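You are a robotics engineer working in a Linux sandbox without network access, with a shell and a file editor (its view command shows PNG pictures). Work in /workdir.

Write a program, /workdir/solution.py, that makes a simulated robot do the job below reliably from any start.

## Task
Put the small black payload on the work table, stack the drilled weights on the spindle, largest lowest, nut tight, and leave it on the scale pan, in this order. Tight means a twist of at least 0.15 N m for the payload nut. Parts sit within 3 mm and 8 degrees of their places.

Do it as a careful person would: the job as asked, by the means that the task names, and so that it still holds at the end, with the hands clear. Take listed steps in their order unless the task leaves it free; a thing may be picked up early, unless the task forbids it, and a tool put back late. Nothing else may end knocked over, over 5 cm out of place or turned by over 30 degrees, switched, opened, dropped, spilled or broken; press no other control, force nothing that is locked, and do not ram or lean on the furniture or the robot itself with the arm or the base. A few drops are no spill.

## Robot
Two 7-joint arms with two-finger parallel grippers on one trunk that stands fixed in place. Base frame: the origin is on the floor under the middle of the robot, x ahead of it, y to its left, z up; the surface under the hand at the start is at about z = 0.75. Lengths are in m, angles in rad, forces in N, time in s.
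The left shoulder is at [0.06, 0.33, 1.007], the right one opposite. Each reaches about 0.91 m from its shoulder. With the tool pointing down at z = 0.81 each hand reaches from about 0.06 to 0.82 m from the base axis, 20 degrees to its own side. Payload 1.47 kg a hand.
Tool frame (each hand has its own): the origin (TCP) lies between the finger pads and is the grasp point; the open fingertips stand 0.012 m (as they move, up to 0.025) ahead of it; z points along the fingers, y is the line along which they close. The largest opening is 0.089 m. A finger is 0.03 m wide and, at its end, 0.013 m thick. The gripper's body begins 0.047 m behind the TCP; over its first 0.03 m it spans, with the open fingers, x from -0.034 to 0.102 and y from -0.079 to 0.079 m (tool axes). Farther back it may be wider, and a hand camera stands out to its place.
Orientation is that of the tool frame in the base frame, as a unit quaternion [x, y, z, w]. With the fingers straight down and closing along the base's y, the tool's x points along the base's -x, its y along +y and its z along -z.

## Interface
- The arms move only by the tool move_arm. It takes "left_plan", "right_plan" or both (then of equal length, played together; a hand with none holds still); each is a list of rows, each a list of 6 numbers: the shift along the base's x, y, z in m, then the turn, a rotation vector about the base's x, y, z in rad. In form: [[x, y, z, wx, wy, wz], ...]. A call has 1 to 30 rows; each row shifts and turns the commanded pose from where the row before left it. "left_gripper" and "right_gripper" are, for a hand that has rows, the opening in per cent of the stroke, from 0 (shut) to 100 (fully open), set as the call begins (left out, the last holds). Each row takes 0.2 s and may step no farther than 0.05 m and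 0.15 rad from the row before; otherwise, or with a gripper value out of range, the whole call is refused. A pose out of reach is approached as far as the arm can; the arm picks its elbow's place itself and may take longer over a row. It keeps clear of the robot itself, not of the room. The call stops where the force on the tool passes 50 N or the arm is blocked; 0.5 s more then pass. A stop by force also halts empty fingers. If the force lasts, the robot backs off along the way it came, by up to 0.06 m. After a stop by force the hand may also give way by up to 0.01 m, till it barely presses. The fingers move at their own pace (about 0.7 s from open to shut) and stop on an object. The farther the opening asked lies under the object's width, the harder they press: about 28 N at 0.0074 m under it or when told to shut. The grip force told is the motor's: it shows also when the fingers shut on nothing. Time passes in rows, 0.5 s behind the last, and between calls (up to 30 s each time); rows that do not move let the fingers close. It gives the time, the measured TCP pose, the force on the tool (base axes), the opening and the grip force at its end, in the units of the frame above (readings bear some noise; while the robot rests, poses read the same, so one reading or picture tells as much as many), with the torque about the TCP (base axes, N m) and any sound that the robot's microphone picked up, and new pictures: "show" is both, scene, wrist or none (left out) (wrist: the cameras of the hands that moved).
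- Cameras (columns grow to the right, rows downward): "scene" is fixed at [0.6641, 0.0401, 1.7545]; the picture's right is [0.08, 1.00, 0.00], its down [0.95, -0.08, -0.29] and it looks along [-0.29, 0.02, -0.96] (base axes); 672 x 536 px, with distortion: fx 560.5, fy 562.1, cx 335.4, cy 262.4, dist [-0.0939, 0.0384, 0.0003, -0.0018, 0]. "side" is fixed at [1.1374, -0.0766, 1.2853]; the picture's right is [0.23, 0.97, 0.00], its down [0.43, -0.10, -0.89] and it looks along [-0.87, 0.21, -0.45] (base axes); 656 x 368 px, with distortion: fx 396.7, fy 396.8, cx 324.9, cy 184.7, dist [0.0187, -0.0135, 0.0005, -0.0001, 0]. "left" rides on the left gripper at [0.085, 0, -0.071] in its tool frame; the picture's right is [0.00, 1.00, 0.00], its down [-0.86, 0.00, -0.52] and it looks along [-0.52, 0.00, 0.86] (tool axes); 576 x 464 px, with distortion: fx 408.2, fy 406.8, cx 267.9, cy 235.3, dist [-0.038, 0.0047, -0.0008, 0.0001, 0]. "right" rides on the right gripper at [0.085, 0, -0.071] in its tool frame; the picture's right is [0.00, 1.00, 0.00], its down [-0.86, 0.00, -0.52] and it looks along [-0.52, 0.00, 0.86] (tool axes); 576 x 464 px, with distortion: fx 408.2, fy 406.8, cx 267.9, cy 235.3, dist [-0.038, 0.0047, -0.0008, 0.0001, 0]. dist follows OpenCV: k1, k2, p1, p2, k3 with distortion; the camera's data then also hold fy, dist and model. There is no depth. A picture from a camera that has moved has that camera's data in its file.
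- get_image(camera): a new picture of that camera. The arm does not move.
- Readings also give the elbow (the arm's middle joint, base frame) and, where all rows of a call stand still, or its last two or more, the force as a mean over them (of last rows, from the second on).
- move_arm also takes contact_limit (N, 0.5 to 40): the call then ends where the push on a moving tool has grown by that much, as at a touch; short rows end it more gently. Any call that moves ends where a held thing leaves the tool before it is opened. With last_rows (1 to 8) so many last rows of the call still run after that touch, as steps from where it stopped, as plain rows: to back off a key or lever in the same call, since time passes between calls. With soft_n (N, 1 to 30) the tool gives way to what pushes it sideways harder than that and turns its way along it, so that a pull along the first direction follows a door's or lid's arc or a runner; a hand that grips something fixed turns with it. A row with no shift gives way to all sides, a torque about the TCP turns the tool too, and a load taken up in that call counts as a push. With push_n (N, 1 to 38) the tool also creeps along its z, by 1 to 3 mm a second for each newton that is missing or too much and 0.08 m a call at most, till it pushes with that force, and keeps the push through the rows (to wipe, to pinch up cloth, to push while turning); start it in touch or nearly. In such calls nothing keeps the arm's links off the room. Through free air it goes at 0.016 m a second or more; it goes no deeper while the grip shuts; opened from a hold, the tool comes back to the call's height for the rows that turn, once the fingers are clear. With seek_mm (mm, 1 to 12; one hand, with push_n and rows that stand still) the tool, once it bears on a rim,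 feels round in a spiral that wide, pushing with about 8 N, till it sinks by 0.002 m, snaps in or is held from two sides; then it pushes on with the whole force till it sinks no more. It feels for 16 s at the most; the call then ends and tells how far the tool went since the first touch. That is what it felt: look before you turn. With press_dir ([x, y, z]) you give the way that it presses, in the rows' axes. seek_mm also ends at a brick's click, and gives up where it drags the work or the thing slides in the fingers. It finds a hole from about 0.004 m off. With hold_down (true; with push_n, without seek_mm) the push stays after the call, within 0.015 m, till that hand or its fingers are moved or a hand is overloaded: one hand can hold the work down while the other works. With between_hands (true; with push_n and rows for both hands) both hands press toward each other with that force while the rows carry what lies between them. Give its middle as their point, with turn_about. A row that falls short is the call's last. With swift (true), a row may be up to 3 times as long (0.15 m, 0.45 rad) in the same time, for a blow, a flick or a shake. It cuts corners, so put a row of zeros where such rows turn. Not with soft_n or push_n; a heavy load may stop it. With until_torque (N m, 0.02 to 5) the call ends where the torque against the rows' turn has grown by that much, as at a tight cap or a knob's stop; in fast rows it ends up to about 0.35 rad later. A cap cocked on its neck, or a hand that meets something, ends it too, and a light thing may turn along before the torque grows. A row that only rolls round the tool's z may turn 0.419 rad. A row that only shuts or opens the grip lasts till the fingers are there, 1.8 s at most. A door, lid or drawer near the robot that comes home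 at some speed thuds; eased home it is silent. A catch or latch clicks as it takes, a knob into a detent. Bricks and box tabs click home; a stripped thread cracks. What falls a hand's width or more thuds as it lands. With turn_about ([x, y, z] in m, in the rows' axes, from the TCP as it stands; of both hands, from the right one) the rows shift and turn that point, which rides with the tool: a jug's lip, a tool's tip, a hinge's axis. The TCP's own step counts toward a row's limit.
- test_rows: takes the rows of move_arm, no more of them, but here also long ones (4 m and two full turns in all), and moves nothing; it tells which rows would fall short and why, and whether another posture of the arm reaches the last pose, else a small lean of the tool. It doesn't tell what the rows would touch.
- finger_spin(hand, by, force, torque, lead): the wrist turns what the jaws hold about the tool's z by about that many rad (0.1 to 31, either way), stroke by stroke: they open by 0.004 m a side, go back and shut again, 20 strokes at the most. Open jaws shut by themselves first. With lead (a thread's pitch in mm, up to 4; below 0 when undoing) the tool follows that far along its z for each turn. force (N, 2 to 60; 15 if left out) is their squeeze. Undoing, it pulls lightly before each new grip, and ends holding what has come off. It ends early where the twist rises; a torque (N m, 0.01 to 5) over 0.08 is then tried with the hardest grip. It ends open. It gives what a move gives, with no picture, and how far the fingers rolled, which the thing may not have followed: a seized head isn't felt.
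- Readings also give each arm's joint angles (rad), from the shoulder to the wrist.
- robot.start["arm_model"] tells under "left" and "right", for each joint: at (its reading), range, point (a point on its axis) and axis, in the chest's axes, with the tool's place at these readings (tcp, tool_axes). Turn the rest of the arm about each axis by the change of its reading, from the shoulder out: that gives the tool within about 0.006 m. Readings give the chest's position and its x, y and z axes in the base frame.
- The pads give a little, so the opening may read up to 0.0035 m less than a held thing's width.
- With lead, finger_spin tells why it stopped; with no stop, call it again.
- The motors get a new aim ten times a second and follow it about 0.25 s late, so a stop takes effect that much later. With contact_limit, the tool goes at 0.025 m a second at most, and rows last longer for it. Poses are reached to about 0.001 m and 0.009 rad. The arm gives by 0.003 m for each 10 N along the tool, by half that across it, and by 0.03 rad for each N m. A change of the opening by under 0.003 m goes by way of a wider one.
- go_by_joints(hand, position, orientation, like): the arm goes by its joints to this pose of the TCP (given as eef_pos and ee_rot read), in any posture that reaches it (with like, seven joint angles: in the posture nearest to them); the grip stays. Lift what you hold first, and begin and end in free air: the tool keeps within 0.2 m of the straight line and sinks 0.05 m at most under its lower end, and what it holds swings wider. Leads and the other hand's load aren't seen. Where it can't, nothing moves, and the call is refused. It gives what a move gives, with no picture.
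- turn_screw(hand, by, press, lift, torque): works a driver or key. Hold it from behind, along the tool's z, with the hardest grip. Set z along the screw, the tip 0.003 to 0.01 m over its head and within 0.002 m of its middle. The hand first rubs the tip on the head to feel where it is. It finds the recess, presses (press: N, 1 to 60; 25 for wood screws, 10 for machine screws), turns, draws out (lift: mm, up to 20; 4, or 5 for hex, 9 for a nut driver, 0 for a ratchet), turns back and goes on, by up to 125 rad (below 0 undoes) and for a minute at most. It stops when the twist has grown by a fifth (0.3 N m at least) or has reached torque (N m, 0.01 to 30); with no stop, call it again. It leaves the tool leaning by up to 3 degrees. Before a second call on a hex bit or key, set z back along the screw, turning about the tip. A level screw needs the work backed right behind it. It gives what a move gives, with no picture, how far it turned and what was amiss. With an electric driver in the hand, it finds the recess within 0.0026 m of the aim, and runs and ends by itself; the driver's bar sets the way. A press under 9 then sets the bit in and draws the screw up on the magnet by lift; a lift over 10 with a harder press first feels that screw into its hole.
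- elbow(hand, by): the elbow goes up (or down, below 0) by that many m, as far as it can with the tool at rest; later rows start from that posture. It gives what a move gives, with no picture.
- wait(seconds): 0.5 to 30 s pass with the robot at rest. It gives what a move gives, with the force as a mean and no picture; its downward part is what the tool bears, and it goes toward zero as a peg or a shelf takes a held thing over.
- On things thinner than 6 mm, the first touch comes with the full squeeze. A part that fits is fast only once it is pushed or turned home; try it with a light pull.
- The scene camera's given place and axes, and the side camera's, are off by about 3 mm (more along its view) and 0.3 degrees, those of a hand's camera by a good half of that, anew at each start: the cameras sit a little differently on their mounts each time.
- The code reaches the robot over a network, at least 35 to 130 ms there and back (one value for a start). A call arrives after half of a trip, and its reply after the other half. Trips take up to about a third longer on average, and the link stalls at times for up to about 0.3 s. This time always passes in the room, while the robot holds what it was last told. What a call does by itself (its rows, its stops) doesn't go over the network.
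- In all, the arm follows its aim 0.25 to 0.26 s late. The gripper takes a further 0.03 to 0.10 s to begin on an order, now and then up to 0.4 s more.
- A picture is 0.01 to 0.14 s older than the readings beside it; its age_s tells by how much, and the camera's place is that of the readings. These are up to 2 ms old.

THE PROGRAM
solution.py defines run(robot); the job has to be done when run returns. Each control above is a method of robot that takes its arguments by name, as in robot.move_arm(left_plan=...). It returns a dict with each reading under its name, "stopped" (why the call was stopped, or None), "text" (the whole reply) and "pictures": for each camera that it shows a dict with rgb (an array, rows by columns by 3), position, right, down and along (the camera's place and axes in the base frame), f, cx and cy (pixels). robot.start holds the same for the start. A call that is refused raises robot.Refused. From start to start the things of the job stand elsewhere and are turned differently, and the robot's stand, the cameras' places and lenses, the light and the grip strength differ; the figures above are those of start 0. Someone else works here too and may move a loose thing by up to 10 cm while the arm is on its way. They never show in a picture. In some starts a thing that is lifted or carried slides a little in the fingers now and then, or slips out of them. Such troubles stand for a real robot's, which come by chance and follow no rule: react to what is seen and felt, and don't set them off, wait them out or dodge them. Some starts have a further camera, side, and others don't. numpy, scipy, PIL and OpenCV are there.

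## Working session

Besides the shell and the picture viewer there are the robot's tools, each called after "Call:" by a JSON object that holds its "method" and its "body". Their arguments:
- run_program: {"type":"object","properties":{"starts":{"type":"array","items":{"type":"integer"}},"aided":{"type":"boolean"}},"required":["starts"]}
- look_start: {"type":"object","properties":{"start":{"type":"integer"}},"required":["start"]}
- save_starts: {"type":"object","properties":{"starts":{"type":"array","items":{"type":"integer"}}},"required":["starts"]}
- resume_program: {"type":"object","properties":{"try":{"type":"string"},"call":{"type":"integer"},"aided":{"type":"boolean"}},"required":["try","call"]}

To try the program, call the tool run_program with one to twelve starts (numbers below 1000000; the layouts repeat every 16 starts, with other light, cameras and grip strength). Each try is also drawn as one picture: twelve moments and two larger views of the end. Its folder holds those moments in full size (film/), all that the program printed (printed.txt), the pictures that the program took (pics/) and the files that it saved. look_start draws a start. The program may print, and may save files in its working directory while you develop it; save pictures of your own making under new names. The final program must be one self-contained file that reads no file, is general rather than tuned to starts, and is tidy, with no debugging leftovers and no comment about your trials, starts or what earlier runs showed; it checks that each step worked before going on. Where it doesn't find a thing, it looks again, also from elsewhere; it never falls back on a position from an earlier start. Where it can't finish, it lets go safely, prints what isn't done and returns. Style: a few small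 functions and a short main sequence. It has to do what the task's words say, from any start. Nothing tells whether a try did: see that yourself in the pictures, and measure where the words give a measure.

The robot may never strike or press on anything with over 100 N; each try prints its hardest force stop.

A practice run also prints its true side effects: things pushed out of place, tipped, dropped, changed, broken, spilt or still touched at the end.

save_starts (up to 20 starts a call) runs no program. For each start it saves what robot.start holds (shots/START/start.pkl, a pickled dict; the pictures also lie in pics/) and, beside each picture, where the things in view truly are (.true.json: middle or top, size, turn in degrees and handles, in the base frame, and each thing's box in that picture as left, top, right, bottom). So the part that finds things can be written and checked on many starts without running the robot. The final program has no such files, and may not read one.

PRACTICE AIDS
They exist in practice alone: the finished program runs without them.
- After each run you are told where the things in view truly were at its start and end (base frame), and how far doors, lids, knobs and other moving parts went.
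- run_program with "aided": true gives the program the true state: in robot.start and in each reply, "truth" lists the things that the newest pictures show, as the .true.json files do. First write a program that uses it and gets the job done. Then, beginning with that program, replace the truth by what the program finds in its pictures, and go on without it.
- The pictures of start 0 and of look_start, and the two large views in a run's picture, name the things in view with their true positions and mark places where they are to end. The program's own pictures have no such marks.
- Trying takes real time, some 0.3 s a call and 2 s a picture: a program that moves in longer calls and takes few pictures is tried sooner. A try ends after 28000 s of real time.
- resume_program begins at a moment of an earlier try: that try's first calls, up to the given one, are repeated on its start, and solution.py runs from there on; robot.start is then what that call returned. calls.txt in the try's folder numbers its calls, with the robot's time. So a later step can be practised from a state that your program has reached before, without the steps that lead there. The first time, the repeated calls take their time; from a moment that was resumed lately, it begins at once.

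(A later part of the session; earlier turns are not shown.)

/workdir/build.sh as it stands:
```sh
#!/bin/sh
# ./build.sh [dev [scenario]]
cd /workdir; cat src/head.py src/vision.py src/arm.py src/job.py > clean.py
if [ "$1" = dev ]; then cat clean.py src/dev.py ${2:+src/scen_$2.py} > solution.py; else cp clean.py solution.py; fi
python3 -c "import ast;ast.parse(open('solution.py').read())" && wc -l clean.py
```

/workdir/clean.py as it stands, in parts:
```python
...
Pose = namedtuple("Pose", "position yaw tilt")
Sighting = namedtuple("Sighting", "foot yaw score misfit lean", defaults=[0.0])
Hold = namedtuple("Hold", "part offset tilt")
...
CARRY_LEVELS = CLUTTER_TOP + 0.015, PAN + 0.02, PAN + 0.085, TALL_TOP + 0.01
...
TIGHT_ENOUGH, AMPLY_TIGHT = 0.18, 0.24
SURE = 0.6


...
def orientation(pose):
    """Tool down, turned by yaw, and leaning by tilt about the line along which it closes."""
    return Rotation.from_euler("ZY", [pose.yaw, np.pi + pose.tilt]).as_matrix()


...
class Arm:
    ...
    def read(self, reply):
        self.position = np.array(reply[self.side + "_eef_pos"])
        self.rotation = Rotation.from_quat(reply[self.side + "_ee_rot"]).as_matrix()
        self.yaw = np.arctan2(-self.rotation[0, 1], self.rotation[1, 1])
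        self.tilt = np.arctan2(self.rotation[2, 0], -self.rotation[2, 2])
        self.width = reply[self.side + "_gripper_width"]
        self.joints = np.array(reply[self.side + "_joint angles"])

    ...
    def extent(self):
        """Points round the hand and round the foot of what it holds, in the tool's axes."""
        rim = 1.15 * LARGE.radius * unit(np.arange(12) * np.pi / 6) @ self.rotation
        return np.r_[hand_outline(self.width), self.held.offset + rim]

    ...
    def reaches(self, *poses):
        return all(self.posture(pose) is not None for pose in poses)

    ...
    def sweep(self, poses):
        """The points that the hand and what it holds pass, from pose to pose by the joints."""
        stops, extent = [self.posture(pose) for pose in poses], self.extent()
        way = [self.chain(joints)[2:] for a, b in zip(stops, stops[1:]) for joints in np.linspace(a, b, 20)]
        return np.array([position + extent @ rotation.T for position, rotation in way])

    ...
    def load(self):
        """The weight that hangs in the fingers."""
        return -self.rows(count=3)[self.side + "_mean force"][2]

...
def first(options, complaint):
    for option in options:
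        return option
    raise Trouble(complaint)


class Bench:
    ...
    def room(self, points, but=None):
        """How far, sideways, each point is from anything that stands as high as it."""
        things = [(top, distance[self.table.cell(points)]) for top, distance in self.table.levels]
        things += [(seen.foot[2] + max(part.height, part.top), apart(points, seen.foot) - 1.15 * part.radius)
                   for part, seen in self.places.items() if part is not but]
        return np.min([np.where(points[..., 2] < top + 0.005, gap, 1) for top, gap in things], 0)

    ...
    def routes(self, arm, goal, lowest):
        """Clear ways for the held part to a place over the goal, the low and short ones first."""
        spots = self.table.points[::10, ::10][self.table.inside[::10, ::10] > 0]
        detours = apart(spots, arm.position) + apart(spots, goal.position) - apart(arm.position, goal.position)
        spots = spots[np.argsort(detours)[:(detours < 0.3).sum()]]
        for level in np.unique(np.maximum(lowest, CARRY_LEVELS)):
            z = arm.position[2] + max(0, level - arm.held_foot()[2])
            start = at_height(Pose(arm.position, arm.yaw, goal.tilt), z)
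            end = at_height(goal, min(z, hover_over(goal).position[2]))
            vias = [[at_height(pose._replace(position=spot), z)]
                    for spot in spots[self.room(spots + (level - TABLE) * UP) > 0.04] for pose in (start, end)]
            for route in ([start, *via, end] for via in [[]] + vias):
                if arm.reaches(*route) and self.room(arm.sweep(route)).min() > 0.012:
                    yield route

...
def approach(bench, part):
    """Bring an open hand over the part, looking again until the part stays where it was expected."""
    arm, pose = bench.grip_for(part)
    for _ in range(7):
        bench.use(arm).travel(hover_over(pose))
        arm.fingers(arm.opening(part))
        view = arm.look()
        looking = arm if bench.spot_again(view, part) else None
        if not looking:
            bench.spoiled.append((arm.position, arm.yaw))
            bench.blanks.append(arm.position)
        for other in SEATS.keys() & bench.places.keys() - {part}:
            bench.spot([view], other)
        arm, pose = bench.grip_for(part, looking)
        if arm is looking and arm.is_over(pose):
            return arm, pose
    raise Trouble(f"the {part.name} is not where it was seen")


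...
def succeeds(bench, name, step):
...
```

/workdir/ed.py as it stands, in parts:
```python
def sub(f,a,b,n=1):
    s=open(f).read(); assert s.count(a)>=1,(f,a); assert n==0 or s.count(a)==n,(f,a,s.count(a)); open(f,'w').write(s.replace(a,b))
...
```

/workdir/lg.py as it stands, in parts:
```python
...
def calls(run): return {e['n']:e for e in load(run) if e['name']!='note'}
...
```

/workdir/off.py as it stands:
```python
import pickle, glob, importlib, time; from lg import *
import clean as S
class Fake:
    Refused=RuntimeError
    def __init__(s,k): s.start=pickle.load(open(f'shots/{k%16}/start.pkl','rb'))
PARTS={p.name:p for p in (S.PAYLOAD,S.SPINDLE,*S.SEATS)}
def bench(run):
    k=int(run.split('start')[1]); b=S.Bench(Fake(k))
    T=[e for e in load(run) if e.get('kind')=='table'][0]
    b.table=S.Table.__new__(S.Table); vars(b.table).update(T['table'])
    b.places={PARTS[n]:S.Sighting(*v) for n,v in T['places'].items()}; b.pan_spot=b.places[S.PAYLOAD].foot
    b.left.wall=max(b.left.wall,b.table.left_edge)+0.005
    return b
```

```bash
cd /workdir; cat t_route.py; cat py; python3 lg.py 036_start13 408 416 l; python3 lg.py 036_start13 614 619 l
```

```text
from off import *
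import os
for d in sorted(glob.glob('runs/02[29]_*')):
    run=d[5:]
    if not os.path.exists(d+'/log.pkl'): continue
    b=bench(run); print(run)
    def hold(part):
        arm,pose=b.grip_for(part); arm.position=pose.position; arm.rotation=S.orientation(pose); arm.yaw,arm.tilt=pose.yaw,pose.tilt; arm.width=part.grip_width; arm.aim=arm.position,arm.rotation
        foot=b.places.pop(part).foot; arm.held=S.Hold(part,arm.rotation.T@(foot-arm.position),pose.tilt); return arm
    def route(arm,goal,low):
        class Stop(Exception): pass
        def feel(end,**k): arm.position=end; arm.aim=end,arm.rotation
        arm.rise=lambda z:None; arm.feel_to=feel; p0=arm.position
        b.skim(arm,goal); t=time.time(); r=next(b.routes(arm,goal,low))
        L=sum(S.apart(a,c) for a,c in zip([p0,arm.position]+[p.position for p in r],[arm.position]+[p.position for p in r]))
        return f"{arm.held.part.name[:3]}{arm.side[0]} d{S.apart(p0,goal.position):.2f} L{L:.2f} v{len(r)-1} z{r[0].position[2]-arm.position[2]+arm.held_foot()[2]:.3f} t{time.time()-t:.1f}"
    out=[]; spot=S.work_spot(b); arm=hold(S.PAYLOAD)
    g=next(b.table_poses(arm,lambda feet: np.minimum(b.free_room(feet), S.apart(feet, spot) - 0.04).clip(max=0.08)))
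    out.append(route(arm,g,S.TABLE)); b.places[S.PAYLOAD]=S.Sighting(g.position*[1,1,0]+S.TABLE*S.UP,0,1,0)
    b.places[S.SPINDLE]=b.places[S.SPINDLE]._replace(foot=spot)
    for part in S.SEATS:
        arm=hold(part); g=next(b.drop_poses(arm,np.r_[spot[:2],S.SEATS[part]],S.SPINDLE)); out.append(route(arm,g,S.ROD_TIP+0.03))
    print('  ',' | '.join(out))
#!/bin/sh
PYTHONPATH=/workdir:$PYTHONPATH exec python3 "$@"
408 t937.1 move [('l',1,[-0.0003,-0.0008,0.0,-0.0,0.0,0.0184])]  |l [0.7406,0.3644,0.9396] y271.3 F[1.1,0.2,-1.0] T[-0.02,-0.01,-0.01] w0.049 g0.1
409 t944.1 move [('l',30,[0.0,0.0,-0.159,0.0,0.0,0.0])] {'contact_limit': 5} |l [0.7422,0.3646,0.7802] y271.3 F[-0.8,-0.2,0.4] T[-0.01,0.0,0.01] w0.049 g0.0
410 t945.4 move [('l',1,[0.0,0.0,0.0,0.0,0.0,0.0])] {'left_gripper': 0.0} |l [0.7422,0.3645,0.78] y271.3 F[-0.4,-0.3,-0.5] T[0.03,0.01,0.0] w0.0254 g28.0
411 t951.4 move [('l',1,[0.0,0.0,0.0,0.0,0.0,0.0])] {'contact_limit': 8} |l [0.7422,0.3645,0.78] y271.3 F[1.0,-0.7,-0.3] T[0.04,-0.02,0.0] w0.0254 g27.7
412 t972.9 move [('l',1,[0.0,0.0,0.0,0.0,0.0,0.0])] {'contact_limit': 8} |l [0.7422,0.3645,0.78] y271.3 F[0.4,0.7,0.7] T[0.02,-0.01,-0.02] w0.0254 g27.6
413 t978.3 move [('l',1,[0.0,0.0,0.0,0.0,0.0,0.0])] {'contact_limit': 8} |l [0.7422,0.3645,0.78] y271.3 F[-0.1,0.1,1.1] T[-0.03,0.0,-0.01] w0.0254 g27.8
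414 t982.8 move [('l',1,[0.0,0.0,0.0,0.0,0.0,0.0])] {'contact_limit': 8} |l [0.7422,0.3645,0.78] y271.3 F[-0.1,-0.6,0.1] T[0.02,-0.01,-0.02] w0.0254 g28.1
415 t987.7 move [('l',7,[0.0,0.0,-0.031,0.0,0.0,0.0])] {'contact_limit': 6} |l [0.7418,0.3643,0.78] y271.3 F[0.3,-0.6,0.0] T[0.01,0.03,-0.02] w0.0254 g28.0 STOP
416 t988.7 move [('l',1,[0.0,0.0,0.0,0.0,0.0,0.0])] {'left_gripper': 39.14510686164228} |l [0.7417,0.3643,0.78] y271.3 F[-0.5,-0.6,-1.3] T[0.02,0.02,0.0] w0.0345 g0.0
614 t1438.9 move [('l',30,[0.0,0.0,-0.159,0.0,0.0,0.0])] {'contact_limit': 5} |l [0.7393,0.367,0.7818] y271.4 F[-0.2,0.6,0.2] T[-0.04,-0.02,0.0] w0.0496 g0.0
615 t1439.9 move [('l',1,[0.0,0.0,0.0,0.0,0.0,0.0])] {'left_gripper': 0.0} |l [0.7392,0.367,0.7819] y271.4 F[0.0,-0.3,-0.7] T[0.0,-0.01,0.0] w0.0255 g27.6
616 t1446.2 move [('l',1,[0.0,0.0,0.0,0.0,0.0,0.0])] {'contact_limit': 8} |l [0.7393,0.367,0.7819] y271.4 F[-0.1,0.3,0.6] T[0.02,0.01,-0.03] w0.0255 g27.8
617 t1462.3 move [('l',7,[0.0,0.0,0.1929,0.0,0.0,0.0])]  |l [0.7399,0.3675,0.9751] y271.4 F[-0.8,-0.2,0.3] T[0.04,-0.04,0.0] w0.0255 g28.1
618 t1464.2 go_b  {'hand': 'left'} |l [0.5827,-0.0008,0.9403] y176.7 F[0.4,0.5,-1.1] T[0.01,0.02,0.0] w0.0255 g27.8
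619 t1465.5 go_b  {'hand': 'left'} |l [0.5829,-0.0001,0.8112] y176.8 F[-0.1,0.3,0.3] T[-0.03,-0.01,-0.02] w0.0255 g28.0
```

```bash
cd /workdir; cat off.py; cat > t_nw.py <<'E'
from off import *
import lg
run='036_start13'
b=bench(run); C=lg.calls(run)
arm=b.left; arm.read(C[411]['r']); arm.aim=arm.position,arm.rotation
for p in list(b.places): 
    if p is not S.SPINDLE: del b.places[p]
b.places[S.PAYLOAD]=S.Sighting(np.array([.737,.26,.75]),0,1,0)
arm.held=S.Hold(S.NUT,np.array([-13.1,-1.2,35.0])/1000,np.radians(-16))
print(arm.wall, b.table.left_edge)
for z in np.arange(0.78,1.05,0.02):
    p=S.Pose(np.r_[arm.position[:2],z],arm.yaw,np.radians(-16))
    pts=p.position+arm.extent()@S.orientation(p).T
    r=b.room(pts)
    print(round(z,2), arm.reaches(p), r.min().round(3), pts[r.argmin()].round(3))
E
./py t_nw.py
```

```text
import pickle, glob, importlib, time; from lg import *
import clean as S
class Fake:
    Refused=RuntimeError
    def __init__(s,k): s.start=pickle.load(open(f'shots/{k%16}/start.pkl','rb'))
PARTS={p.name:p for p in (S.PAYLOAD,S.SPINDLE,*S.SEATS)}
def bench(run):
    k=int(run.split('start')[1]); b=S.Bench(Fake(k))
    T=[e for e in load(run) if e.get('kind')=='table'][0]
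    b.table=S.Table.__new__(S.Table); vars(b.table).update(T['table'])
    b.places={PARTS[n]:S.Sighting(*v) for n,v in T['places'].items()}; b.pan_spot=b.places[S.PAYLOAD].foot
    b.left.wall=max(b.left.wall,b.table.left_edge)+0.005
    return b
0.5010000000000007 0.4960000000000007
0.78 True 0.006 [0.784 0.387 0.8  ]
0.8 True 0.012 [0.784 0.488 0.858]
0.82 True 0.012 [0.784 0.488 0.878]
0.84 True 0.012 [0.784 0.488 0.898]
0.86 True 0.012 [0.784 0.488 0.918]
0.88 True 0.012 [0.784 0.488 0.938]
0.9 True 0.012 [0.784 0.488 0.958]
0.92 True 0.024 [0.785 0.476 0.937]
0.94 True 0.024 [0.785 0.476 0.957]
0.96 True 0.072 [0.775 0.365 0.96 ]
0.98 False 0.08 [0.768 0.373 0.952]
1.0 False 0.08 [0.768 0.373 0.972]
1.02 False 1.0 [0.755 0.344 1.   ]
1.04 False 1.0 [0.755 0.344 1.02 ]
```

View /workdir/start0/pics/000_scene.png

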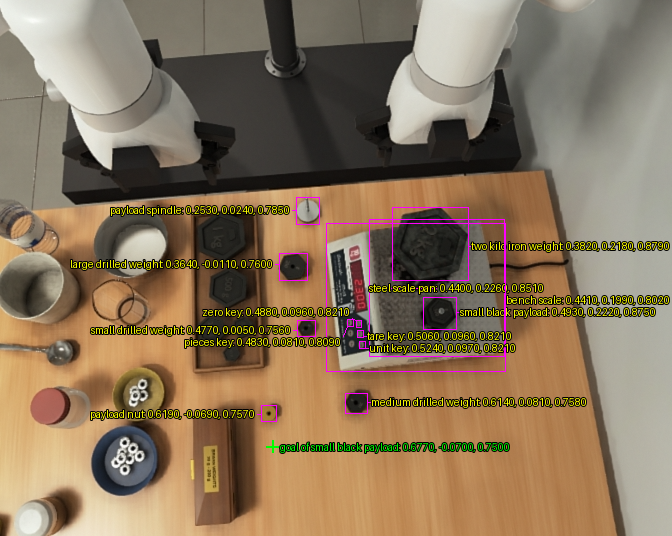

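```bash
cd /workdir; ls runs/036_start13 runs/036_start13/film | head -40; awk 'length>120{print FILENAME": "FNR": "length}' src/head.py src/vision.py src/arm.py src/job.py; python3 -m pyflakes clean.py 2>&1 | head; cat ed.py
```

```text
runs/036_start13:
calls.txt
film
film.png
log.pkl
pics
printed.txt
solution.py
trace.txt

runs/036_start13/film:
00_0s.png
01_56s.png
02_112s.png
03_202s.png
04_316s.png
05_417s.png
06_636s.png
07_829s.png
08_1008s.png
09_1237s.png
10_1446s.png
11_1771s.png
python3.13: No module named pyflakes
def sub(f,a,b,n=1):
    s=open(f).read(); assert s.count(a)>=1,(f,a); assert n==0 or s.count(a)==n,(f,a,s.count(a)); open(f,'w').write(s.replace(a,b))
H,V,A,J,D='src/head.py','src/vision.py','src/arm.py','src/job.py','src/dev.py'
def between(f,a,b,new):
    s=open(f).read(); i=s.index(a); j=s.index(b,i) if b else len(s); open(f,'w').write(s[:i]+new+s[j:])
```

```bash
cd /workdir; ls shots/0 shots/0/pics; grep -ril goal shots/*/pics/*.json start0 2>/dev/null | head; python3 - <<'E'
import json,glob
d=json.load(open(sorted(glob.glob('shots/0/pics/*scene.true.json'))[0]))
print(type(d), d.keys() if isinstance(d,dict) else len(d))
for k,v in (d.items() if isinstance(d,dict) else enumerate(d)):
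    print(k, str(v)[:1500])
E
```

```text
shots/0:
pics
start.pkl

shots/0/pics:
000_left.json
000_left.png
000_left.true.json
000_right.json
000_right.png
000_right.true.json
000_scene.json
000_scene.png
000_scene.true.json
000_side.json
000_side.png
000_side.true.json
<class 'dict'> dict_keys(['time_s', 'things'])
time_s 0.0
things [{'name': 'small black payload', 'centre': [0.493, 0.222, 0.875], 'size': [0.054, 0.046, 0.036], 'yaw': 9.0, 'tilt': 0, 'foot_top_z': [0.857, 0.893], 'box': [423, 297, 456, 329]}, {'name': 'work table', 'top': [0.657, -0.15, 0.75], 'size': [0.894, 1.28], 'yaw': 0.0}, {'name': 'scale pan', 'top': [0.496, 0.227, 0.857], 'size': [0.096, 0.18], 'yaw': 1.0}, {'name': 'payload spindle', 'centre': [0.253, 0.024, 0.785], 'size': [0.044, 0.044, 0.07], 'yaw': -87.0, 'tilt': 0, 'foot_top_z': [0.75, 0.82], 'box': [296, 197, 319, 224]}, {'name': 'large drilled weight', 'centre': [0.364, -0.011, 0.76], 'size': [0.054, 0.046, 0.021], 'yaw': -25.0, 'tilt': 0, 'foot_top_z': [0.75, 0.771], 'box': [279, 253, 307, 280]}, {'name': 'medium drilled weight', 'centre': [0.614, 0.081, 0.758], 'size': [0.04, 0.034, 0.017], 'yaw': 144.0, 'tilt': 0, 'foot_top_z': [0.75, 0.767], 'box': [345, 393, 367, 413]}, {'name': 'small drilled weight', 'centre': [0.477, 0.005, 0.756], 'size': [0.032, 0.027, 0.013], 'yaw': -152.0, 'tilt': 0, 'foot_top_z': [0.75, 0.763], 'box': [297, 320, 315, 336]}, {'name': 'payload nut', 'centre': [0.619, -0.069, 0.757], 'size': [0.026, 0.026, 0.014], 'yaw': 48.0, 'tilt': 0, 'foot_top_z': [0.75, 0.764], 'box': [261, 405, 276, 421]}, {'name': 'two kilo iron weight', 'centre': [0.382, 0.218, 0.879], 'size': [0.129, 0.112, 0.044], 'yaw': 37.0, 'tilt': 0, 'foot_top_z': [0.857, 0.901], 'box': [392, 207, 468, 280]}, {'name': 'steel scale pan', 'centre':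 [0.44, 0.226, 0.851], 'size': [0.21
```

Call:
{"method": "look_start", "body": {"start": 5}}

```text
time: 0.0
left_eef_pos: [0.3892, 0.3796, 1.1711]
left_ee_rot: [0.0, 1.0, 0.0, 0.0]
left_ft_force: [-0.3, -0.5, -0.2]
left_wrist_torque: [0.03, 0.0, 0.0]
left_gripper_width: 0.0886
left_grip_force: 0.1
left_joint angles: [-0.976, -0.532, 0.538, 1.85, 0.267, 1.752, 2.691]
left_elbow: [0.0209, 0.2285, 1.2818]
right_eef_pos: [0.3197, -0.0247, 1.1497]
right_ee_rot: [0.0, 1.0, 0.0, 0.0]
right_ft_force: [0.8, -0.2, -0.2]
right_wrist_torque: [0.02, 0.01, 0.0]
right_gripper_width: 0.0889
right_grip_force: 0.1
right_joint angles: [0.771, -0.225, 0.079, 1.752, 0.017, 1.614, -2.292]
right_elbow: [0.0478, -0.3384, 1.3046]
chest position: [0.0001, 0.0001, 1.007]
chest axes: [[1.0, 0.0, 0.0], [0.0, 1.0, 0.0], [0.0, 0.0, 1.0]]
pictures: runs/037_start5/pics/000_scene.png, runs/037_start5/pics/000_right.png, runs/037_start5/pics/000_left.png, runs/037_start5/pics/000_side.png
```

View /workdir/runs/037_start5/pics/000_scene.png

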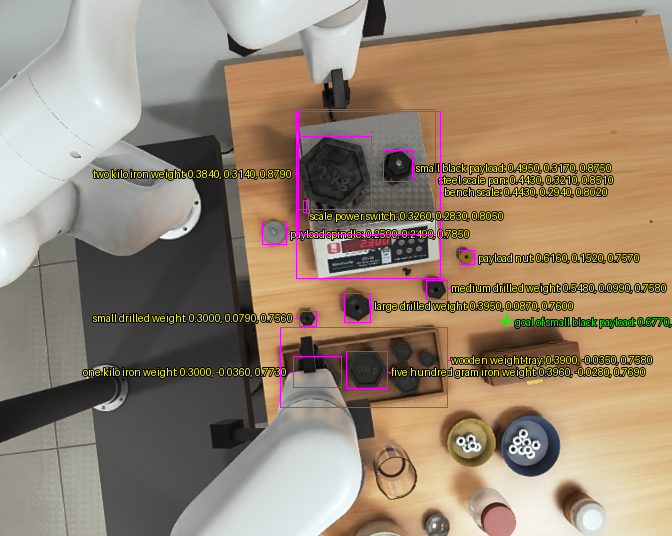

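```bash
cd /workdir; cat > /tmp/e1.py <<'E'
from ed import *
sub(J,'''        """Clear ways for the held part to a place over the goal, the low and short ones first."""''',
 '''        """Clear ways for the held part to a place over the goal: the roomy, low and short ones first."""''')
sub(J,'''        for level in np.unique(np.maximum(lowest, CARRY_LEVELS)):''','''        for margin, level in product((0.012, 0.003), np.unique(np.maximum(lowest, CARRY_LEVELS))):''')
sub(J,'''self.room(arm.sweep(route)).min() > 0.012:''','''self.room(arm.sweep(route)).min() > margin:''')
sub(J,'''    for _ in range(7):
        if succeeds(bench, name, step):''','''    for _ in range(ATTEMPTS):
        if succeeds(bench, name, step):''')
sub(H,'''SURE = 0.6
''','''SURE, ATTEMPTS = 0.6, 10
''')
E
./py /tmp/e1.py; ./build.sh
python3 - <<'E'
import ast,re
src=open('/workdir/clean.py').read(); t=ast.parse(src)
names=set()
for n in ast.walk(t):
    if isinstance(n,(ast.FunctionDef,ast.ClassDef)): names.add(n.name)
for n in t.body:
    if isinstance(n,ast.Assign):
        for x in ast.walk(n.targets[0]):
            if isinstance(x,ast.Name): names.add(x.id)
    if isinstance(n,(ast.Import,ast.ImportFrom)):
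        for a in n.names: names.add(a.asname or a.name)
for n in sorted(names):
    if len(re.findall(r'\b'+n+r'\b',src))<2: print('unused',n)
print(sorted(((n.end_lineno-n.lineno+1,n.name) for n in ast.walk(t) if isinstance(n,ast.FunctionDef)),reverse=True)[:12])
print([l for l in src.splitlines() if '#' in l])
E
```

```text
1150 clean.py
unused run
[(32, 'tighten'), (30, 'calibrate'), (26, '__init__'), (22, 'turn_over'), (18, 'lift_stack'), (17, 'travel'), (17, 'spot'), (17, 'posture'), (17, 'approach'), (17, '__init__'), (16, 'slip_on'), (15, 'skim')]
["# A part's outline has `radius` (half the width across flats) at `height`, and `low_radius` at `low`.", "# `top` is the height of its middle: the hole's mouth, the rod's tip or the screw's head.", '# The fingertips grip it `grip_height` over its foot.', "# Where a toppled stack shows each colour: mm along it from the large weight's base, to either side, and up."]
```

Call:
{"method": "run_program", "body": {"starts": [80,81,82,83,84,85,86,87,88,89,90,91], "aided": false}}

```text
start 80: the program ran to its end; ended at 542 s after 252 calls; force stops 0; side effects: none; picture: runs/038_start80/film.png
truly, at the start (base frame, m): small black payload middle [0.493, 0.222, 0.875], turned 9.0 degrees; work table top [0.657, -0.15, 0.75], turned 0.0 degrees; scale pan top [0.496, 0.227, 0.857], turned 1.0 degrees; payload spindle middle [0.253, 0.024, 0.785], turned -87.0 degrees; large drilled weight middle [0.364, -0.011, 0.76], turned -25.0 degrees; medium drilled weight middle [0.614, 0.081, 0.758], turned 144.0 degrees; small drilled weight middle [0.477, 0.005, 0.756], turned -152.0 degrees; payload nut middle [0.619, -0.069, 0.757], turned 48.0 degrees; two kilo iron weight middle [0.382,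 0.218, 0.879], turned 37.0 degrees; steel scale pan middle [0.44, 0.226, 0.851], turned 1.0 degrees; scale power switch middle [0.324, 0.187, 0.805], turned to 12.0 degrees (shut -12.0, open 12.0); bench scale middle [0.441, 0.199, 0.802], turned 1.0 degrees; zero key middle [0.488, 0.096, 0.821], slid to -0.0 (shut 0.0, open 0.001); five hundred gram iron weight middle [0.396, -0.128, 0.769], turned -6.0 degrees; one kilo iron weight middle [0.3, -0.136, 0.773], turned 4.0 degrees; tare key middle [0.506, 0.096, 0.821], slid to -0.0 (shut 0.0, open 0.001)
truly, at the end (base frame, m): small black payload middle [0.63, 0.22, 0.768], turned 10.0 degrees; scale pan top [0.496, 0.227, 0.857], turned 1.0 degrees; payload spindle middle [0.493, 0.229, 0.892], turned -14.0 degrees; large drilled weight middle [0.493, 0.229, 0.877], turned 27.0 degrees; medium drilled weight middle [0.494, 0.229, 0.896], turned 65.0 degrees; small drilled weight middle [0.493, 0.228, 0.911], turned -151.0 degrees; payload nut middle [0.493, 0.229, 0.924], turned 88.0 degrees; lid middle [0.27, -0.485, 0.96], turned -55.0 degrees; water bottle middle [0.27, -0.485, 0.856], turned -55.0 degrees; ballast tub middle [0.378, -0.462, 0.793], turned 28.0 degrees; jar lid middle [0.585, -0.415, 0.834], turned -35.0 degrees; lab beaker middle [0.418, -0.312, 0.797], turned 65.0 degrees; unit key middle [0.524, 0.097, 0.821], slid to -0.0 (shut 0.0, open 0.001); tare key middle [0.506, 0.096, 0.821], slid to -0.0 (shut 0.0, open 0.001)
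truly, parts that move: scale power switch turns from -12 (shut) to 12 (open) degrees: 12 at the start, 12 to 12 on the way, 12 at the end; zero key slides from 0 (shut) to 1 (open) mm: -0 at the start, -0 to -0 on the way, -0 at the end; tare key slides from 0 (shut) to 1 (open) mm: -0 at the start, -0 to -0 on the way, -0 at the end; unit key slides from 0 (shut) to 1 (open) mm: -0 at the start, -0 to -0 on the way, -0 at the end; pieces key slides from 0 (shut) to 1 (open) mm: -0 at the start, -0 to -0 on the way, -0 at the end; memory plus key slides from 0 (shut) to 1 (open) mm: -0 at the start, -0 to -0 on the way, -0 at the end; cal key slides from 0 (shut) to 1 (open) mm: -0 at the start, -0 to -0 on the way, -0 at the end; weight case lid turns from 0 (shut) to 105 (open) degrees: -0 at the start, -0 to -0 on the way, -0 at the end
Could not put the small weight on the spindle: the fingers missed the small weight.
The nut is tight: 0.28 N m.
Done.

start 81: the program ran to its end; ended at 568 s after 261 calls; force stops 0; side effects: none; picture: runs/038_start81/film.png
truly, at the start (base frame, m): small black payload middle [0.662, 0.182, 0.875], turned 13.0 degrees; scale pan top [0.665, 0.186, 0.857], turned 5.0 degrees; payload spindle middle [0.415, 0.111, 0.785], turned 2.0 degrees; large drilled weight middle [0.42, -0.033, 0.76], turned 83.0 degrees; medium drilled weight middle [0.511, -0.038, 0.758], turned 174.0 degrees; small drilled weight middle [0.725, -0.133, 0.756], turned -4.0 degrees; payload nut middle [0.613, -0.087, 0.757], turned -92.0 degrees; two kilo iron weight middle [0.551, 0.171, 0.879], turned 40.0 degrees; scale power switch middle [0.495, 0.136, 0.805], turned to 12.0 degrees (shut -12.0, open 12.0); one kilo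 iron weight middle [0.45, -0.186, 0.773], turned 4.0 degrees; steel scale pan middle [0.609, 0.182, 0.851], turned 5.0 degrees; lid middle [0.42, -0.535, 0.96], turned -55.0 degrees; five hundred gram iron weight middle [0.546, -0.178, 0.769], turned -6.0 degrees; wooden weight tray middle [0.54, -0.185, 0.758], turned 0.0 degrees; steel weighing bowl middle [0.45, -0.35, 0.774], turned 0.0 degrees; bench scale middle [0.611, 0.155, 0.802], turned 5.0 degrees
truly, at the end (base frame, m): small black payload middle [0.417, 0.213, 0.768], turned -168.0 degrees; scale pan top [0.665, 0.186, 0.857], turned 5.0 degrees; payload spindle middle [0.662, 0.182, 0.892], turned 54.0 degrees; large drilled weight middle [0.662, 0.183, 0.877], turned 110.0 degrees; medium drilled weight middle [0.662, 0.183, 0.896], turned -119.0 degrees; small drilled weight middle [0.662, 0.181, 0.911], turned -150.0 degrees; payload nut middle [0.662, 0.182, 0.924], turned -76.0 degrees; lid middle [0.42, -0.535, 0.96], turned -55.0 degrees; water bottle middle [0.42, -0.535, 0.856], turned -55.0 degrees; two kilo iron weight middle [0.551, 0.171, 0.879], turned 40.0 degrees; steel scale pan middle [0.609, 0.182, 0.851], turned 5.0 degrees; zero key middle [0.664, 0.055, 0.821], slid to -0.0 (shut 0.0, open 0.001); tare key middle [0.682, 0.057, 0.821], slid to -0.0 (shut 0.0, open 0.001); unit key middle [0.7, 0.058, 0.821], slid to -0.0 (shut 0.0, open 0.001); pieces key middle [0.66, 0.04, 0.809], slid to -0.0 (shut 0.0, open 0.001); memory plus key middle [0.678, 0.041, 0.809], slid to -0.0 (shut 0.0, open 0.001)
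truly, parts that move: scale power switch turns from -12 (shut) to 12 (open) degrees: 12 at the start, 12 to 12 on the way, 12 at the end; zero key slides from 0 (shut) to 1 (open) mm: -0 at the start, -0 to -0 on the way, -0 at the end; tare key slides from 0 (shut) to 1 (open) mm: -0 at the start, -0 to -0 on the way, -0 at the end; unit key slides from 0 (shut) to 1 (open) mm: -0 at the start, -0 to -0 on the way, -0 at the end; pieces key slides from 0 (shut) to 1 (open) mm: -0 at the start, -0 to -0 on the way, -0 at the end; memory plus key slides from 0 (shut) to 1 (open) mm: -0 at the start, -0 to -0 on the way, -0 at the end; cal key slides from 0 (shut) to 1 (open) mm: -0 at the start, -0 to -0 on the way, -0 at the end; weight case lid turns from 0 (shut) to 105 (open) degrees: -0 at the start, -0 to -0 on the way, -0 at the end
Could not put the large weight on the spindle: the fingers missed the spindle.
The nut is tight: 0.27 N m.
Done.

start 82: the program ran to its end; ended at 514 s after 260 calls; force stops 0; side effects: none; picture: runs/038_start82/film.png
truly, at the start (base frame, m): small black payload middle [0.59, 0.218, 0.875], turned 12.0 degrees; work table top [0.757, -0.2, 0.75], turned 0.0 degrees; scale pan top [0.594, 0.223, 0.857], turned 4.0 degrees; payload spindle middle [0.553, -0.05, 0.785], turned -127.0 degrees; large drilled weight middle [0.452, -0.011, 0.76], turned -137.0 degrees; medium drilled weight middle [0.721, 0.062, 0.758], turned -130.0 degrees; small drilled weight middle [0.727, -0.103, 0.756], turned -105.0 degrees; payload nut middle [0.381, -0.034, 0.757], turned -44.0 degrees; two kilo iron weight middle [0.48, 0.209, 0.879], turned 40.0 degrees; steel scale pan middle [0.538, 0.219, 0.851],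 turned 4.0 degrees; scale power switch middle [0.423, 0.175, 0.805], turned to 12.0 degrees (shut -12.0, open 12.0); one kilo iron weight middle [0.4, -0.186, 0.773], turned 4.0 degrees; lid middle [0.37, -0.535, 0.96], turned -55.0 degrees; five hundred gram iron weight middle [0.496, -0.178, 0.769], turned -6.0 degrees; bench scale middle [0.54, 0.193, 0.802], turned 4.0 degrees
truly, at the end (base frame, m): small black payload middle [0.735, 0.22, 0.768], turned 12.0 degrees; work table top [0.757, -0.2, 0.75], turned 0.0 degrees; scale pan top [0.594, 0.223, 0.857], turned 4.0 degrees; payload spindle middle [0.591, 0.217, 0.892], turned -102.0 degrees; large drilled weight middle [0.592, 0.217, 0.877], turned -114.0 degrees; medium drilled weight middle [0.592, 0.217, 0.896], turned -107.0 degrees; small drilled weight middle [0.592, 0.217, 0.911], turned -66.0 degrees; payload nut middle [0.591, 0.217, 0.924], turned -47.0 degrees; lid middle [0.37, -0.535, 0.96], turned -55.0 degrees; water bottle middle [0.37, -0.535, 0.856], turned -55.0 degrees; two kilo iron weight middle [0.48, 0.209, 0.879], turned 40.0 degrees; steel scale pan middle [0.538, 0.219, 0.851], turned 4.0 degrees; unit key middle [0.627, 0.094, 0.821], slid to -0.0 (shut 0.0, open 0.001); tare key middle [0.609, 0.093, 0.821], slid to -0.0 (shut 0.0, open 0.001); zero key middle [0.591, 0.092, 0.821], slid to -0.0 (shut 0.0, open 0.001); ballast tub middle [0.478, -0.512, 0.793], turned 28.0 degrees
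truly, parts that move: scale power switch turns from -12 (shut) to 12 (open) degrees: 12 at the start, 12 to 12 on the way, 12 at the end; unit key slides from 0 (shut) to 1 (open) mm: -0 at the start, -0 to -0 on the way, -0 at the end; tare key slides from 0 (shut) to 1 (open) mm: -0 at the start, -0 to -0 on the way, -0 at the end; zero key slides from 0 (shut) to 1 (open) mm: -0 at the start, -0 to -0 on the way, -0 at the end; pieces key slides from 0 (shut) to 1 (open) mm: -0 at the start, -0 to -0 on the way, -0 at the end; memory plus key slides from 0 (shut) to 1 (open) mm: -0 at the start, -0 to -0 on the way, -0 at the end; cal key slides from 0 (shut) to 1 (open) mm: -0 at the start, -0 to -0 on the way, -0 at the end; weight case lid turns from 0 (shut) to 105 (open) degrees: -0 at the start, -0 to -0 on the way, -0 at the end
The nut is tight: 0.23 N m.
Done.

start 83: the program ran to its end; ended at 702 s after 321 calls; force stops 0; side effects: none; picture: runs/038_start83/film.png
truly, at the start (base frame, m): small black payload middle [0.512, 0.266, 0.875], turned 9.0 degrees; work table top [0.707, -0.15, 0.75], turned 0.0 degrees; scale pan top [0.516, 0.271, 0.857], turned 1.0 degrees; payload spindle middle [0.376, -0.003, 0.785], turned -121.0 degrees; large drilled weight middle [0.289, 0.192, 0.76], turned -21.0 degrees; medium drilled weight middle [0.538, 0.043, 0.758], turned -12.0 degrees; small drilled weight middle [0.684, 0.056, 0.756], turned 106.0 degrees; payload nut middle [0.672, -0.08, 0.757], turned 146.0 degrees; two kilo iron weight middle [0.401, 0.262, 0.879], turned 37.0 degrees; steel scale pan middle [0.46, 0.27, 0.851], turned 1.0 degrees; scale power switch middle [0.343, 0.231, 0.805], turned to 12.0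 degrees (shut -12.0, open 12.0); bench scale middle [0.46, 0.243, 0.802], turned 1.0 degrees; one kilo iron weight middle [0.35, -0.136, 0.773], turned 4.0 degrees; zero key middle [0.507, 0.14, 0.821], slid to -0.0 (shut 0.0, open 0.001); five hundred gram iron weight middle [0.446, -0.128, 0.769], turned -6.0 degrees; tare key middle [0.524, 0.14, 0.821], slid to -0.0 (shut 0.0, open 0.001)
truly, at the end (base frame, m): small black payload middle [0.654, 0.268, 0.768], turned 9.0 degrees; work table top [0.707, -0.15, 0.75], turned 0.0 degrees; scale pan top [0.516, 0.271, 0.857], turned 1.0 degrees; payload spindle middle [0.515, 0.264, 0.892], turned -95.0 degrees; large drilled weight middle [0.515, 0.263, 0.877], turned 6.0 degrees; medium drilled weight middle [0.515, 0.264, 0.896], turned 14.0 degrees; small drilled weight middle [0.516, 0.263, 0.911], turned 111.0 degrees; payload nut middle [0.515, 0.264, 0.924], turned 155.0 degrees; lid middle [0.32, -0.485, 0.96], turned -55.0 degrees; water bottle middle [0.32, -0.485, 0.856], turned -55.0 degrees; ballast tub middle [0.428, -0.462, 0.793], turned 28.0 degrees; unit key middle [0.542, 0.14, 0.821], slid to -0.0 (shut 0.0, open 0.001); tare key middle [0.524, 0.14, 0.821], slid to -0.0 (shut 0.0, open 0.001); lab beaker middle [0.468, -0.312, 0.797], turned 65.0 degrees; zero key middle [0.507, 0.14, 0.821], slid to -0.0 (shut 0.0, open 0.001)
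truly, parts that move: scale power switch turns from -12 (shut) to 12 (open) degrees: 12 at the start, 12 to 12 on the way, 12 at the end; zero key slides from 0 (shut) to 1 (open) mm: -0 at the start, -0 to -0 on the way, -0 at the end; tare key slides from 0 (shut) to 1 (open) mm: -0 at the start, -0 to -0 on the way, -0 at the end; pieces key slides from 0 (shut) to 1 (open) mm: -0 at the start, -0 to -0 on the way, -0 at the end; unit key slides from 0 (shut) to 1 (open) mm: -0 at the start, -0 to -0 on the way, -0 at the end; memory plus key slides from 0 (shut) to 1 (open) mm: -0 at the start, -0 to -0 on the way, -0 at the end; cal key slides from 0 (shut) to 1 (open) mm: -0 at the start, -0 to -0 on the way, -0 at the end; weight case lid turns from 0 (shut) to 105 (open) degrees: -0 at the start, -0 to -0 on the way, -0 at the end
Could not put the small weight on the spindle: the small weight slipped out of the fingers.
Could not put the small weight on the spindle: the small weight slipped out of the fingers.
The nut is tight: 0.24 N m.
Done.

start 84: the program ran to its end; ended at 522 s after 250 calls; force stops 0; side effects: none; picture: runs/038_start84/film.png
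truly, at the start (base frame, m): small black payload middle [0.477, 0.238, 0.875], turned 2.0 degrees; work table top [0.657, -0.15, 0.75], turned 0.0 degrees; scale pan top [0.481, 0.242, 0.857], turned -6.0 degrees; payload spindle middle [0.281, -0.001, 0.785], turned -74.0 degrees; large drilled weight middle [0.538, 0.013, 0.76], turned 116.0 degrees; medium drilled weight middle [0.243, 0.083, 0.758], turned -30.0 degrees; small drilled weight middle [0.464, -0.004, 0.756], turned -114.0 degrees; payload nut middle [0.643, 0.036, 0.757], turned -6.0 degrees; two kilo iron weight middle [0.366, 0.249, 0.879], turned 29.0 degrees; steel scale pan middle [0.425, 0.248, 0.851], turned -6.0 degrees; scale power switch middle [0.304, 0.225, 0.805], turned to 12.0 degrees (shut -12.0, open 12.0); bench scale middle [0.422, 0.222, 0.802], turned -6.0 degrees; zero key middle [0.455, 0.114, 0.821], slid to -0.0 (shut 0.0, open 0.001); tare key middle [0.473, 0.112, 0.821], slid to -0.0 (shut 0.0, open 0.001); pieces key middle [0.448, 0.099, 0.809], slid to -0.0 (shut 0.0, open 0.001); unit key middle [0.491, 0.11, 0.821], slid to -0.0 (shut 0.0, open 0.001)
truly, at the end (base frame, m): small black payload middle [0.623, 0.235, 0.768], turned 2.0 degrees; scale pan top [0.481, 0.242, 0.857], turned -6.0 degrees; payload spindle middle [0.477, 0.234, 0.892], turned -40.0 degrees; large drilled weight middle [0.476, 0.233, 0.877], turned 149.0 degrees; medium drilled weight middle [0.476, 0.234, 0.896], turned -7.0 degrees; small drilled weight middle [0.476, 0.234, 0.911], turned 101.0 degrees; payload nut middle [0.477, 0.234, 0.924], turned -3.0 degrees; lid middle [0.27, -0.485, 0.96], turned -55.0 degrees; water bottle middle [0.27, -0.485, 0.856], turned -55.0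 degrees; ballast tub middle [0.378, -0.462, 0.793], turned 28.0 degrees; jar lid middle [0.585, -0.415, 0.834], turned -35.0 degrees; lab beaker middle [0.418, -0.312, 0.797], turned 65.0 degrees
truly, parts that move: scale power switch turns from -12 (shut) to 12 (open) degrees: 12 at the start, 12 to 12 on the way, 12 at the end; zero key slides from 0 (shut) to 1 (open) mm: -0 at the start, -0 to -0 on the way, -0 at the end; tare key slides from 0 (shut) to 1 (open) mm: -0 at the start, -0 to -0 on the way, -0 at the end; pieces key slides from 0 (shut) to 1 (open) mm: -0 at the start, -0 to -0 on the way, -0 at the end; unit key slides from 0 (shut) to 1 (open) mm: -0 at the start, -0 to -0 on the way, -0 at the end; memory plus key slides from 0 (shut) to 1 (open) mm: -0 at the start, -0 to -0 on the way, -0 at the end; cal key slides from 0 (shut) to 1 (open) mm: -0 at the start, -0 to -0 on the way, -0 at the end; weight case lid turns from 0 (shut) to 105 (open) degrees: -0 at the start, -0 to -0 on the way, -0 at the end
The nut is tight: 0.25 N m.
Done.

start 85: the program ran to its end; ended at 746 s after 355 calls; force stops 0; side effects: none; picture: runs/038_start85/film.png
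truly, at the start (base frame, m): small black payload middle [0.495, 0.317, 0.875], turned 9.0 degrees; work table top [0.657, -0.05, 0.75], turned 0.0 degrees; scale pan top [0.499, 0.321, 0.857], turned 1.0 degrees; payload spindle middle [0.259, 0.249, 0.785], turned -35.0 degrees; large drilled weight middle [0.395, 0.087, 0.76], turned -153.0 degrees; medium drilled weight middle [0.548, 0.099, 0.758], turned -80.0 degrees; small drilled weight middle [0.3, 0.079, 0.756], turned -66.0 degrees; payload nut middle [0.616, 0.152, 0.757], turned -100.0 degrees; two kilo iron weight middle [0.384, 0.314, 0.879], turned 37.0 degrees; steel scale pan middle [0.443, 0.321, 0.851], turned 1.0 degrees; five hundred gram iron weight middle [0.396, -0.028, 0.769], turned -6.0 degrees; one kilo iron weight middle [0.3, -0.036, 0.773], turned 4.0 degrees; hundred gram iron weight middle [0.468, -0.006, 0.764], turned -12.0 degrees; zero key middle [0.489, 0.19, 0.821], slid to -0.0 (shut 0.0, open 0.001); two hundred gram iron weight middle [0.468, -0.06, 0.766], turned 10.0 degrees; pieces key middle [0.484, 0.176, 0.809], slid to -0.0 (shut 0.0, open 0.001)
truly, at the end (base frame, m): small black payload middle [0.64, 0.3, 0.768], turned 8.0 degrees; scale pan top [0.499, 0.321, 0.857], turned 1.0 degrees; payload spindle middle [0.5, 0.317, 0.892], turned 7.0 degrees; large drilled weight middle [0.5, 0.317, 0.877], turned -111.0 degrees; medium drilled weight middle [0.5, 0.317, 0.896], turned -57.0 degrees; small drilled weight middle [0.5, 0.318, 0.911], turned -56.0 degrees; payload nut middle [0.5, 0.317, 0.924], turned -85.0 degrees; lid middle [0.27, -0.385, 0.96], turned -55.0 degrees; water bottle middle [0.27, -0.385, 0.856], turned -55.0 degrees; pencil middle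 [0.301, -0.599, 0.825], turned 1.0 degrees; ballast tub middle [0.378, -0.362, 0.793], turned 28.0 degrees; pen pot middle [0.285, -0.6, 0.799], turned 0.0 degrees; unit key middle [0.525, 0.191, 0.821], slid to -0.0 (shut 0.0, open 0.001)
truly, parts that move: zero key slides from 0 (shut) to 1 (open) mm: -0 at the start, -0 to -0 on the way, -0 at the end; pieces key slides from 0 (shut) to 1 (open) mm: -0 at the start, -0 to -0 on the way, -0 at the end; scale power switch turns from -12 (shut) to 12 (open) degrees: 12 at the start, 12 to 12 on the way, 12 at the end; memory plus key slides from 0 (shut) to 1 (open) mm: -0 at the start, -0 to -0 on the way, -0 at the end; weight case lid turns from 0 (shut) to 105 (open) degrees: -0 at the start, -0 to -0 on the way, -0 at the end; unit key slides from 0 (shut) to 1 (open) mm: -0 at the start, -0 to -0 on the way, -0 at the end; cal key slides from 0 (shut) to 1 (open) mm: -0 at the start, -0 to -0 on the way, -0 at the end; tare key slides from 0 (shut) to 1 (open) mm: -0 at the start, -0 to -0 on the way, -0 at the end
The nut is tight: 0.24 N m.
Done.

start 86: the program ran to its end; ended at 523 s after 252 calls; force stops 0; side effects: none; picture: runs/038_start86/film.png
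truly, at the start (base frame, m): small black payload middle [0.555, 0.187, 0.875], turned 14.0 degrees; work table top [0.707, -0.2, 0.75], turned 0.0 degrees; scale pan top [0.559, 0.191, 0.857], turned 6.0 degrees; payload spindle middle [0.486, -0.041, 0.785], turned -158.0 degrees; large drilled weight middle [0.383, -0.067, 0.76], turned 19.0 degrees; medium drilled weight middle [0.675, 0.019, 0.758], turned 76.0 degrees; small drilled weight middle [0.3, -0.064, 0.756], turned -168.0 degrees; payload nut middle [0.557, -0.056, 0.757], turned 70.0 degrees; two kilo iron weight middle [0.445, 0.174, 0.879], turned 42.0 degrees; steel scale pan middle [0.503, 0.186, 0.851], turned 6.0 degrees; scale power switch middle [0.389, 0.138, 0.805], turned to 12.0 degrees (shut -12.0, open 12.0); one kilo iron weight middle [0.35, -0.186, 0.773], turned 4.0 degrees; bench scale middle [0.506, 0.159, 0.802], turned 6.0 degrees; five hundred gram iron weight middle [0.446, -0.178, 0.769], turned -6.0 degrees; wooden weight tray middle [0.44, -0.185, 0.758], turned 0.0 degrees; zero key middle [0.56, 0.06, 0.821], slid to -0.0 (shut 0.0, open 0.001)
truly, at the end (base frame, m): small black payload middle [0.705, 0.164, 0.768], turned 14.0 degrees; work table top [0.707, -0.2, 0.75], turned 0.0 degrees; scale pan top [0.559, 0.191, 0.857], turned 6.0 degrees; payload spindle middle [0.561, 0.186, 0.892], turned -106.0 degrees; large drilled weight middle [0.561, 0.186, 0.877], turned 133.0 degrees; medium drilled weight middle [0.562, 0.186, 0.896], turned 108.0 degrees; small drilled weight middle [0.562, 0.186, 0.911], turned 117.0 degrees; payload nut middle [0.561, 0.186, 0.924], turned 90.0 degrees; lid middle [0.32, -0.535, 0.96], turned -55.0 degrees; water bottle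 middle [0.32, -0.535, 0.856], turned -55.0 degrees; two kilo iron weight middle [0.445, 0.174, 0.879], turned 42.0 degrees; steel scale pan middle [0.503, 0.186, 0.851], turned 6.0 degrees; ballast tub middle [0.428, -0.512, 0.793], turned 28.0 degrees; unit key middle [0.596, 0.064, 0.821], slid to -0.0 (shut 0.0, open 0.001); lab beaker middle [0.468, -0.362, 0.797], turned 65.0 degrees; tare key middle [0.578, 0.062, 0.821], slid to -0.0 (shut 0.0, open 0.001)
truly, parts that move: scale power switch turns from -12 (shut) to 12 (open) degrees: 12 at the start, 12 to 12 on the way, 12 at the end; zero key slides from 0 (shut) to 1 (open) mm: -0 at the start, -0 to -0 on the way, -0 at the end; tare key slides from 0 (shut) to 1 (open) mm: -0 at the start, -0 to -0 on the way, -0 at the end; pieces key slides from 0 (shut) to 1 (open) mm: -0 at the start, -0 to -0 on the way, -0 at the end; unit key slides from 0 (shut) to 1 (open) mm: -0 at the start, -0 to -0 on the way, -0 at the end; memory plus key slides from 0 (shut) to 1 (open) mm: -0 at the start, -0 to -0 on the way, -0 at the end; cal key slides from 0 (shut) to 1 (open) mm: -0 at the start, -0 to -0 on the way, -0 at the end; weight case lid turns from 0 (shut) to 105 (open) degrees: -0 at the start, -0 to -0 on the way, -0 at the end
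Could not put the large weight on the spindle: the fingers missed the large weight.
The nut is tight: 0.27 N m.
Done.

start 87: the program ran to its end; ended at 522 s after 258 calls; force stops 0; side effects: none; picture: runs/038_start87/film.png
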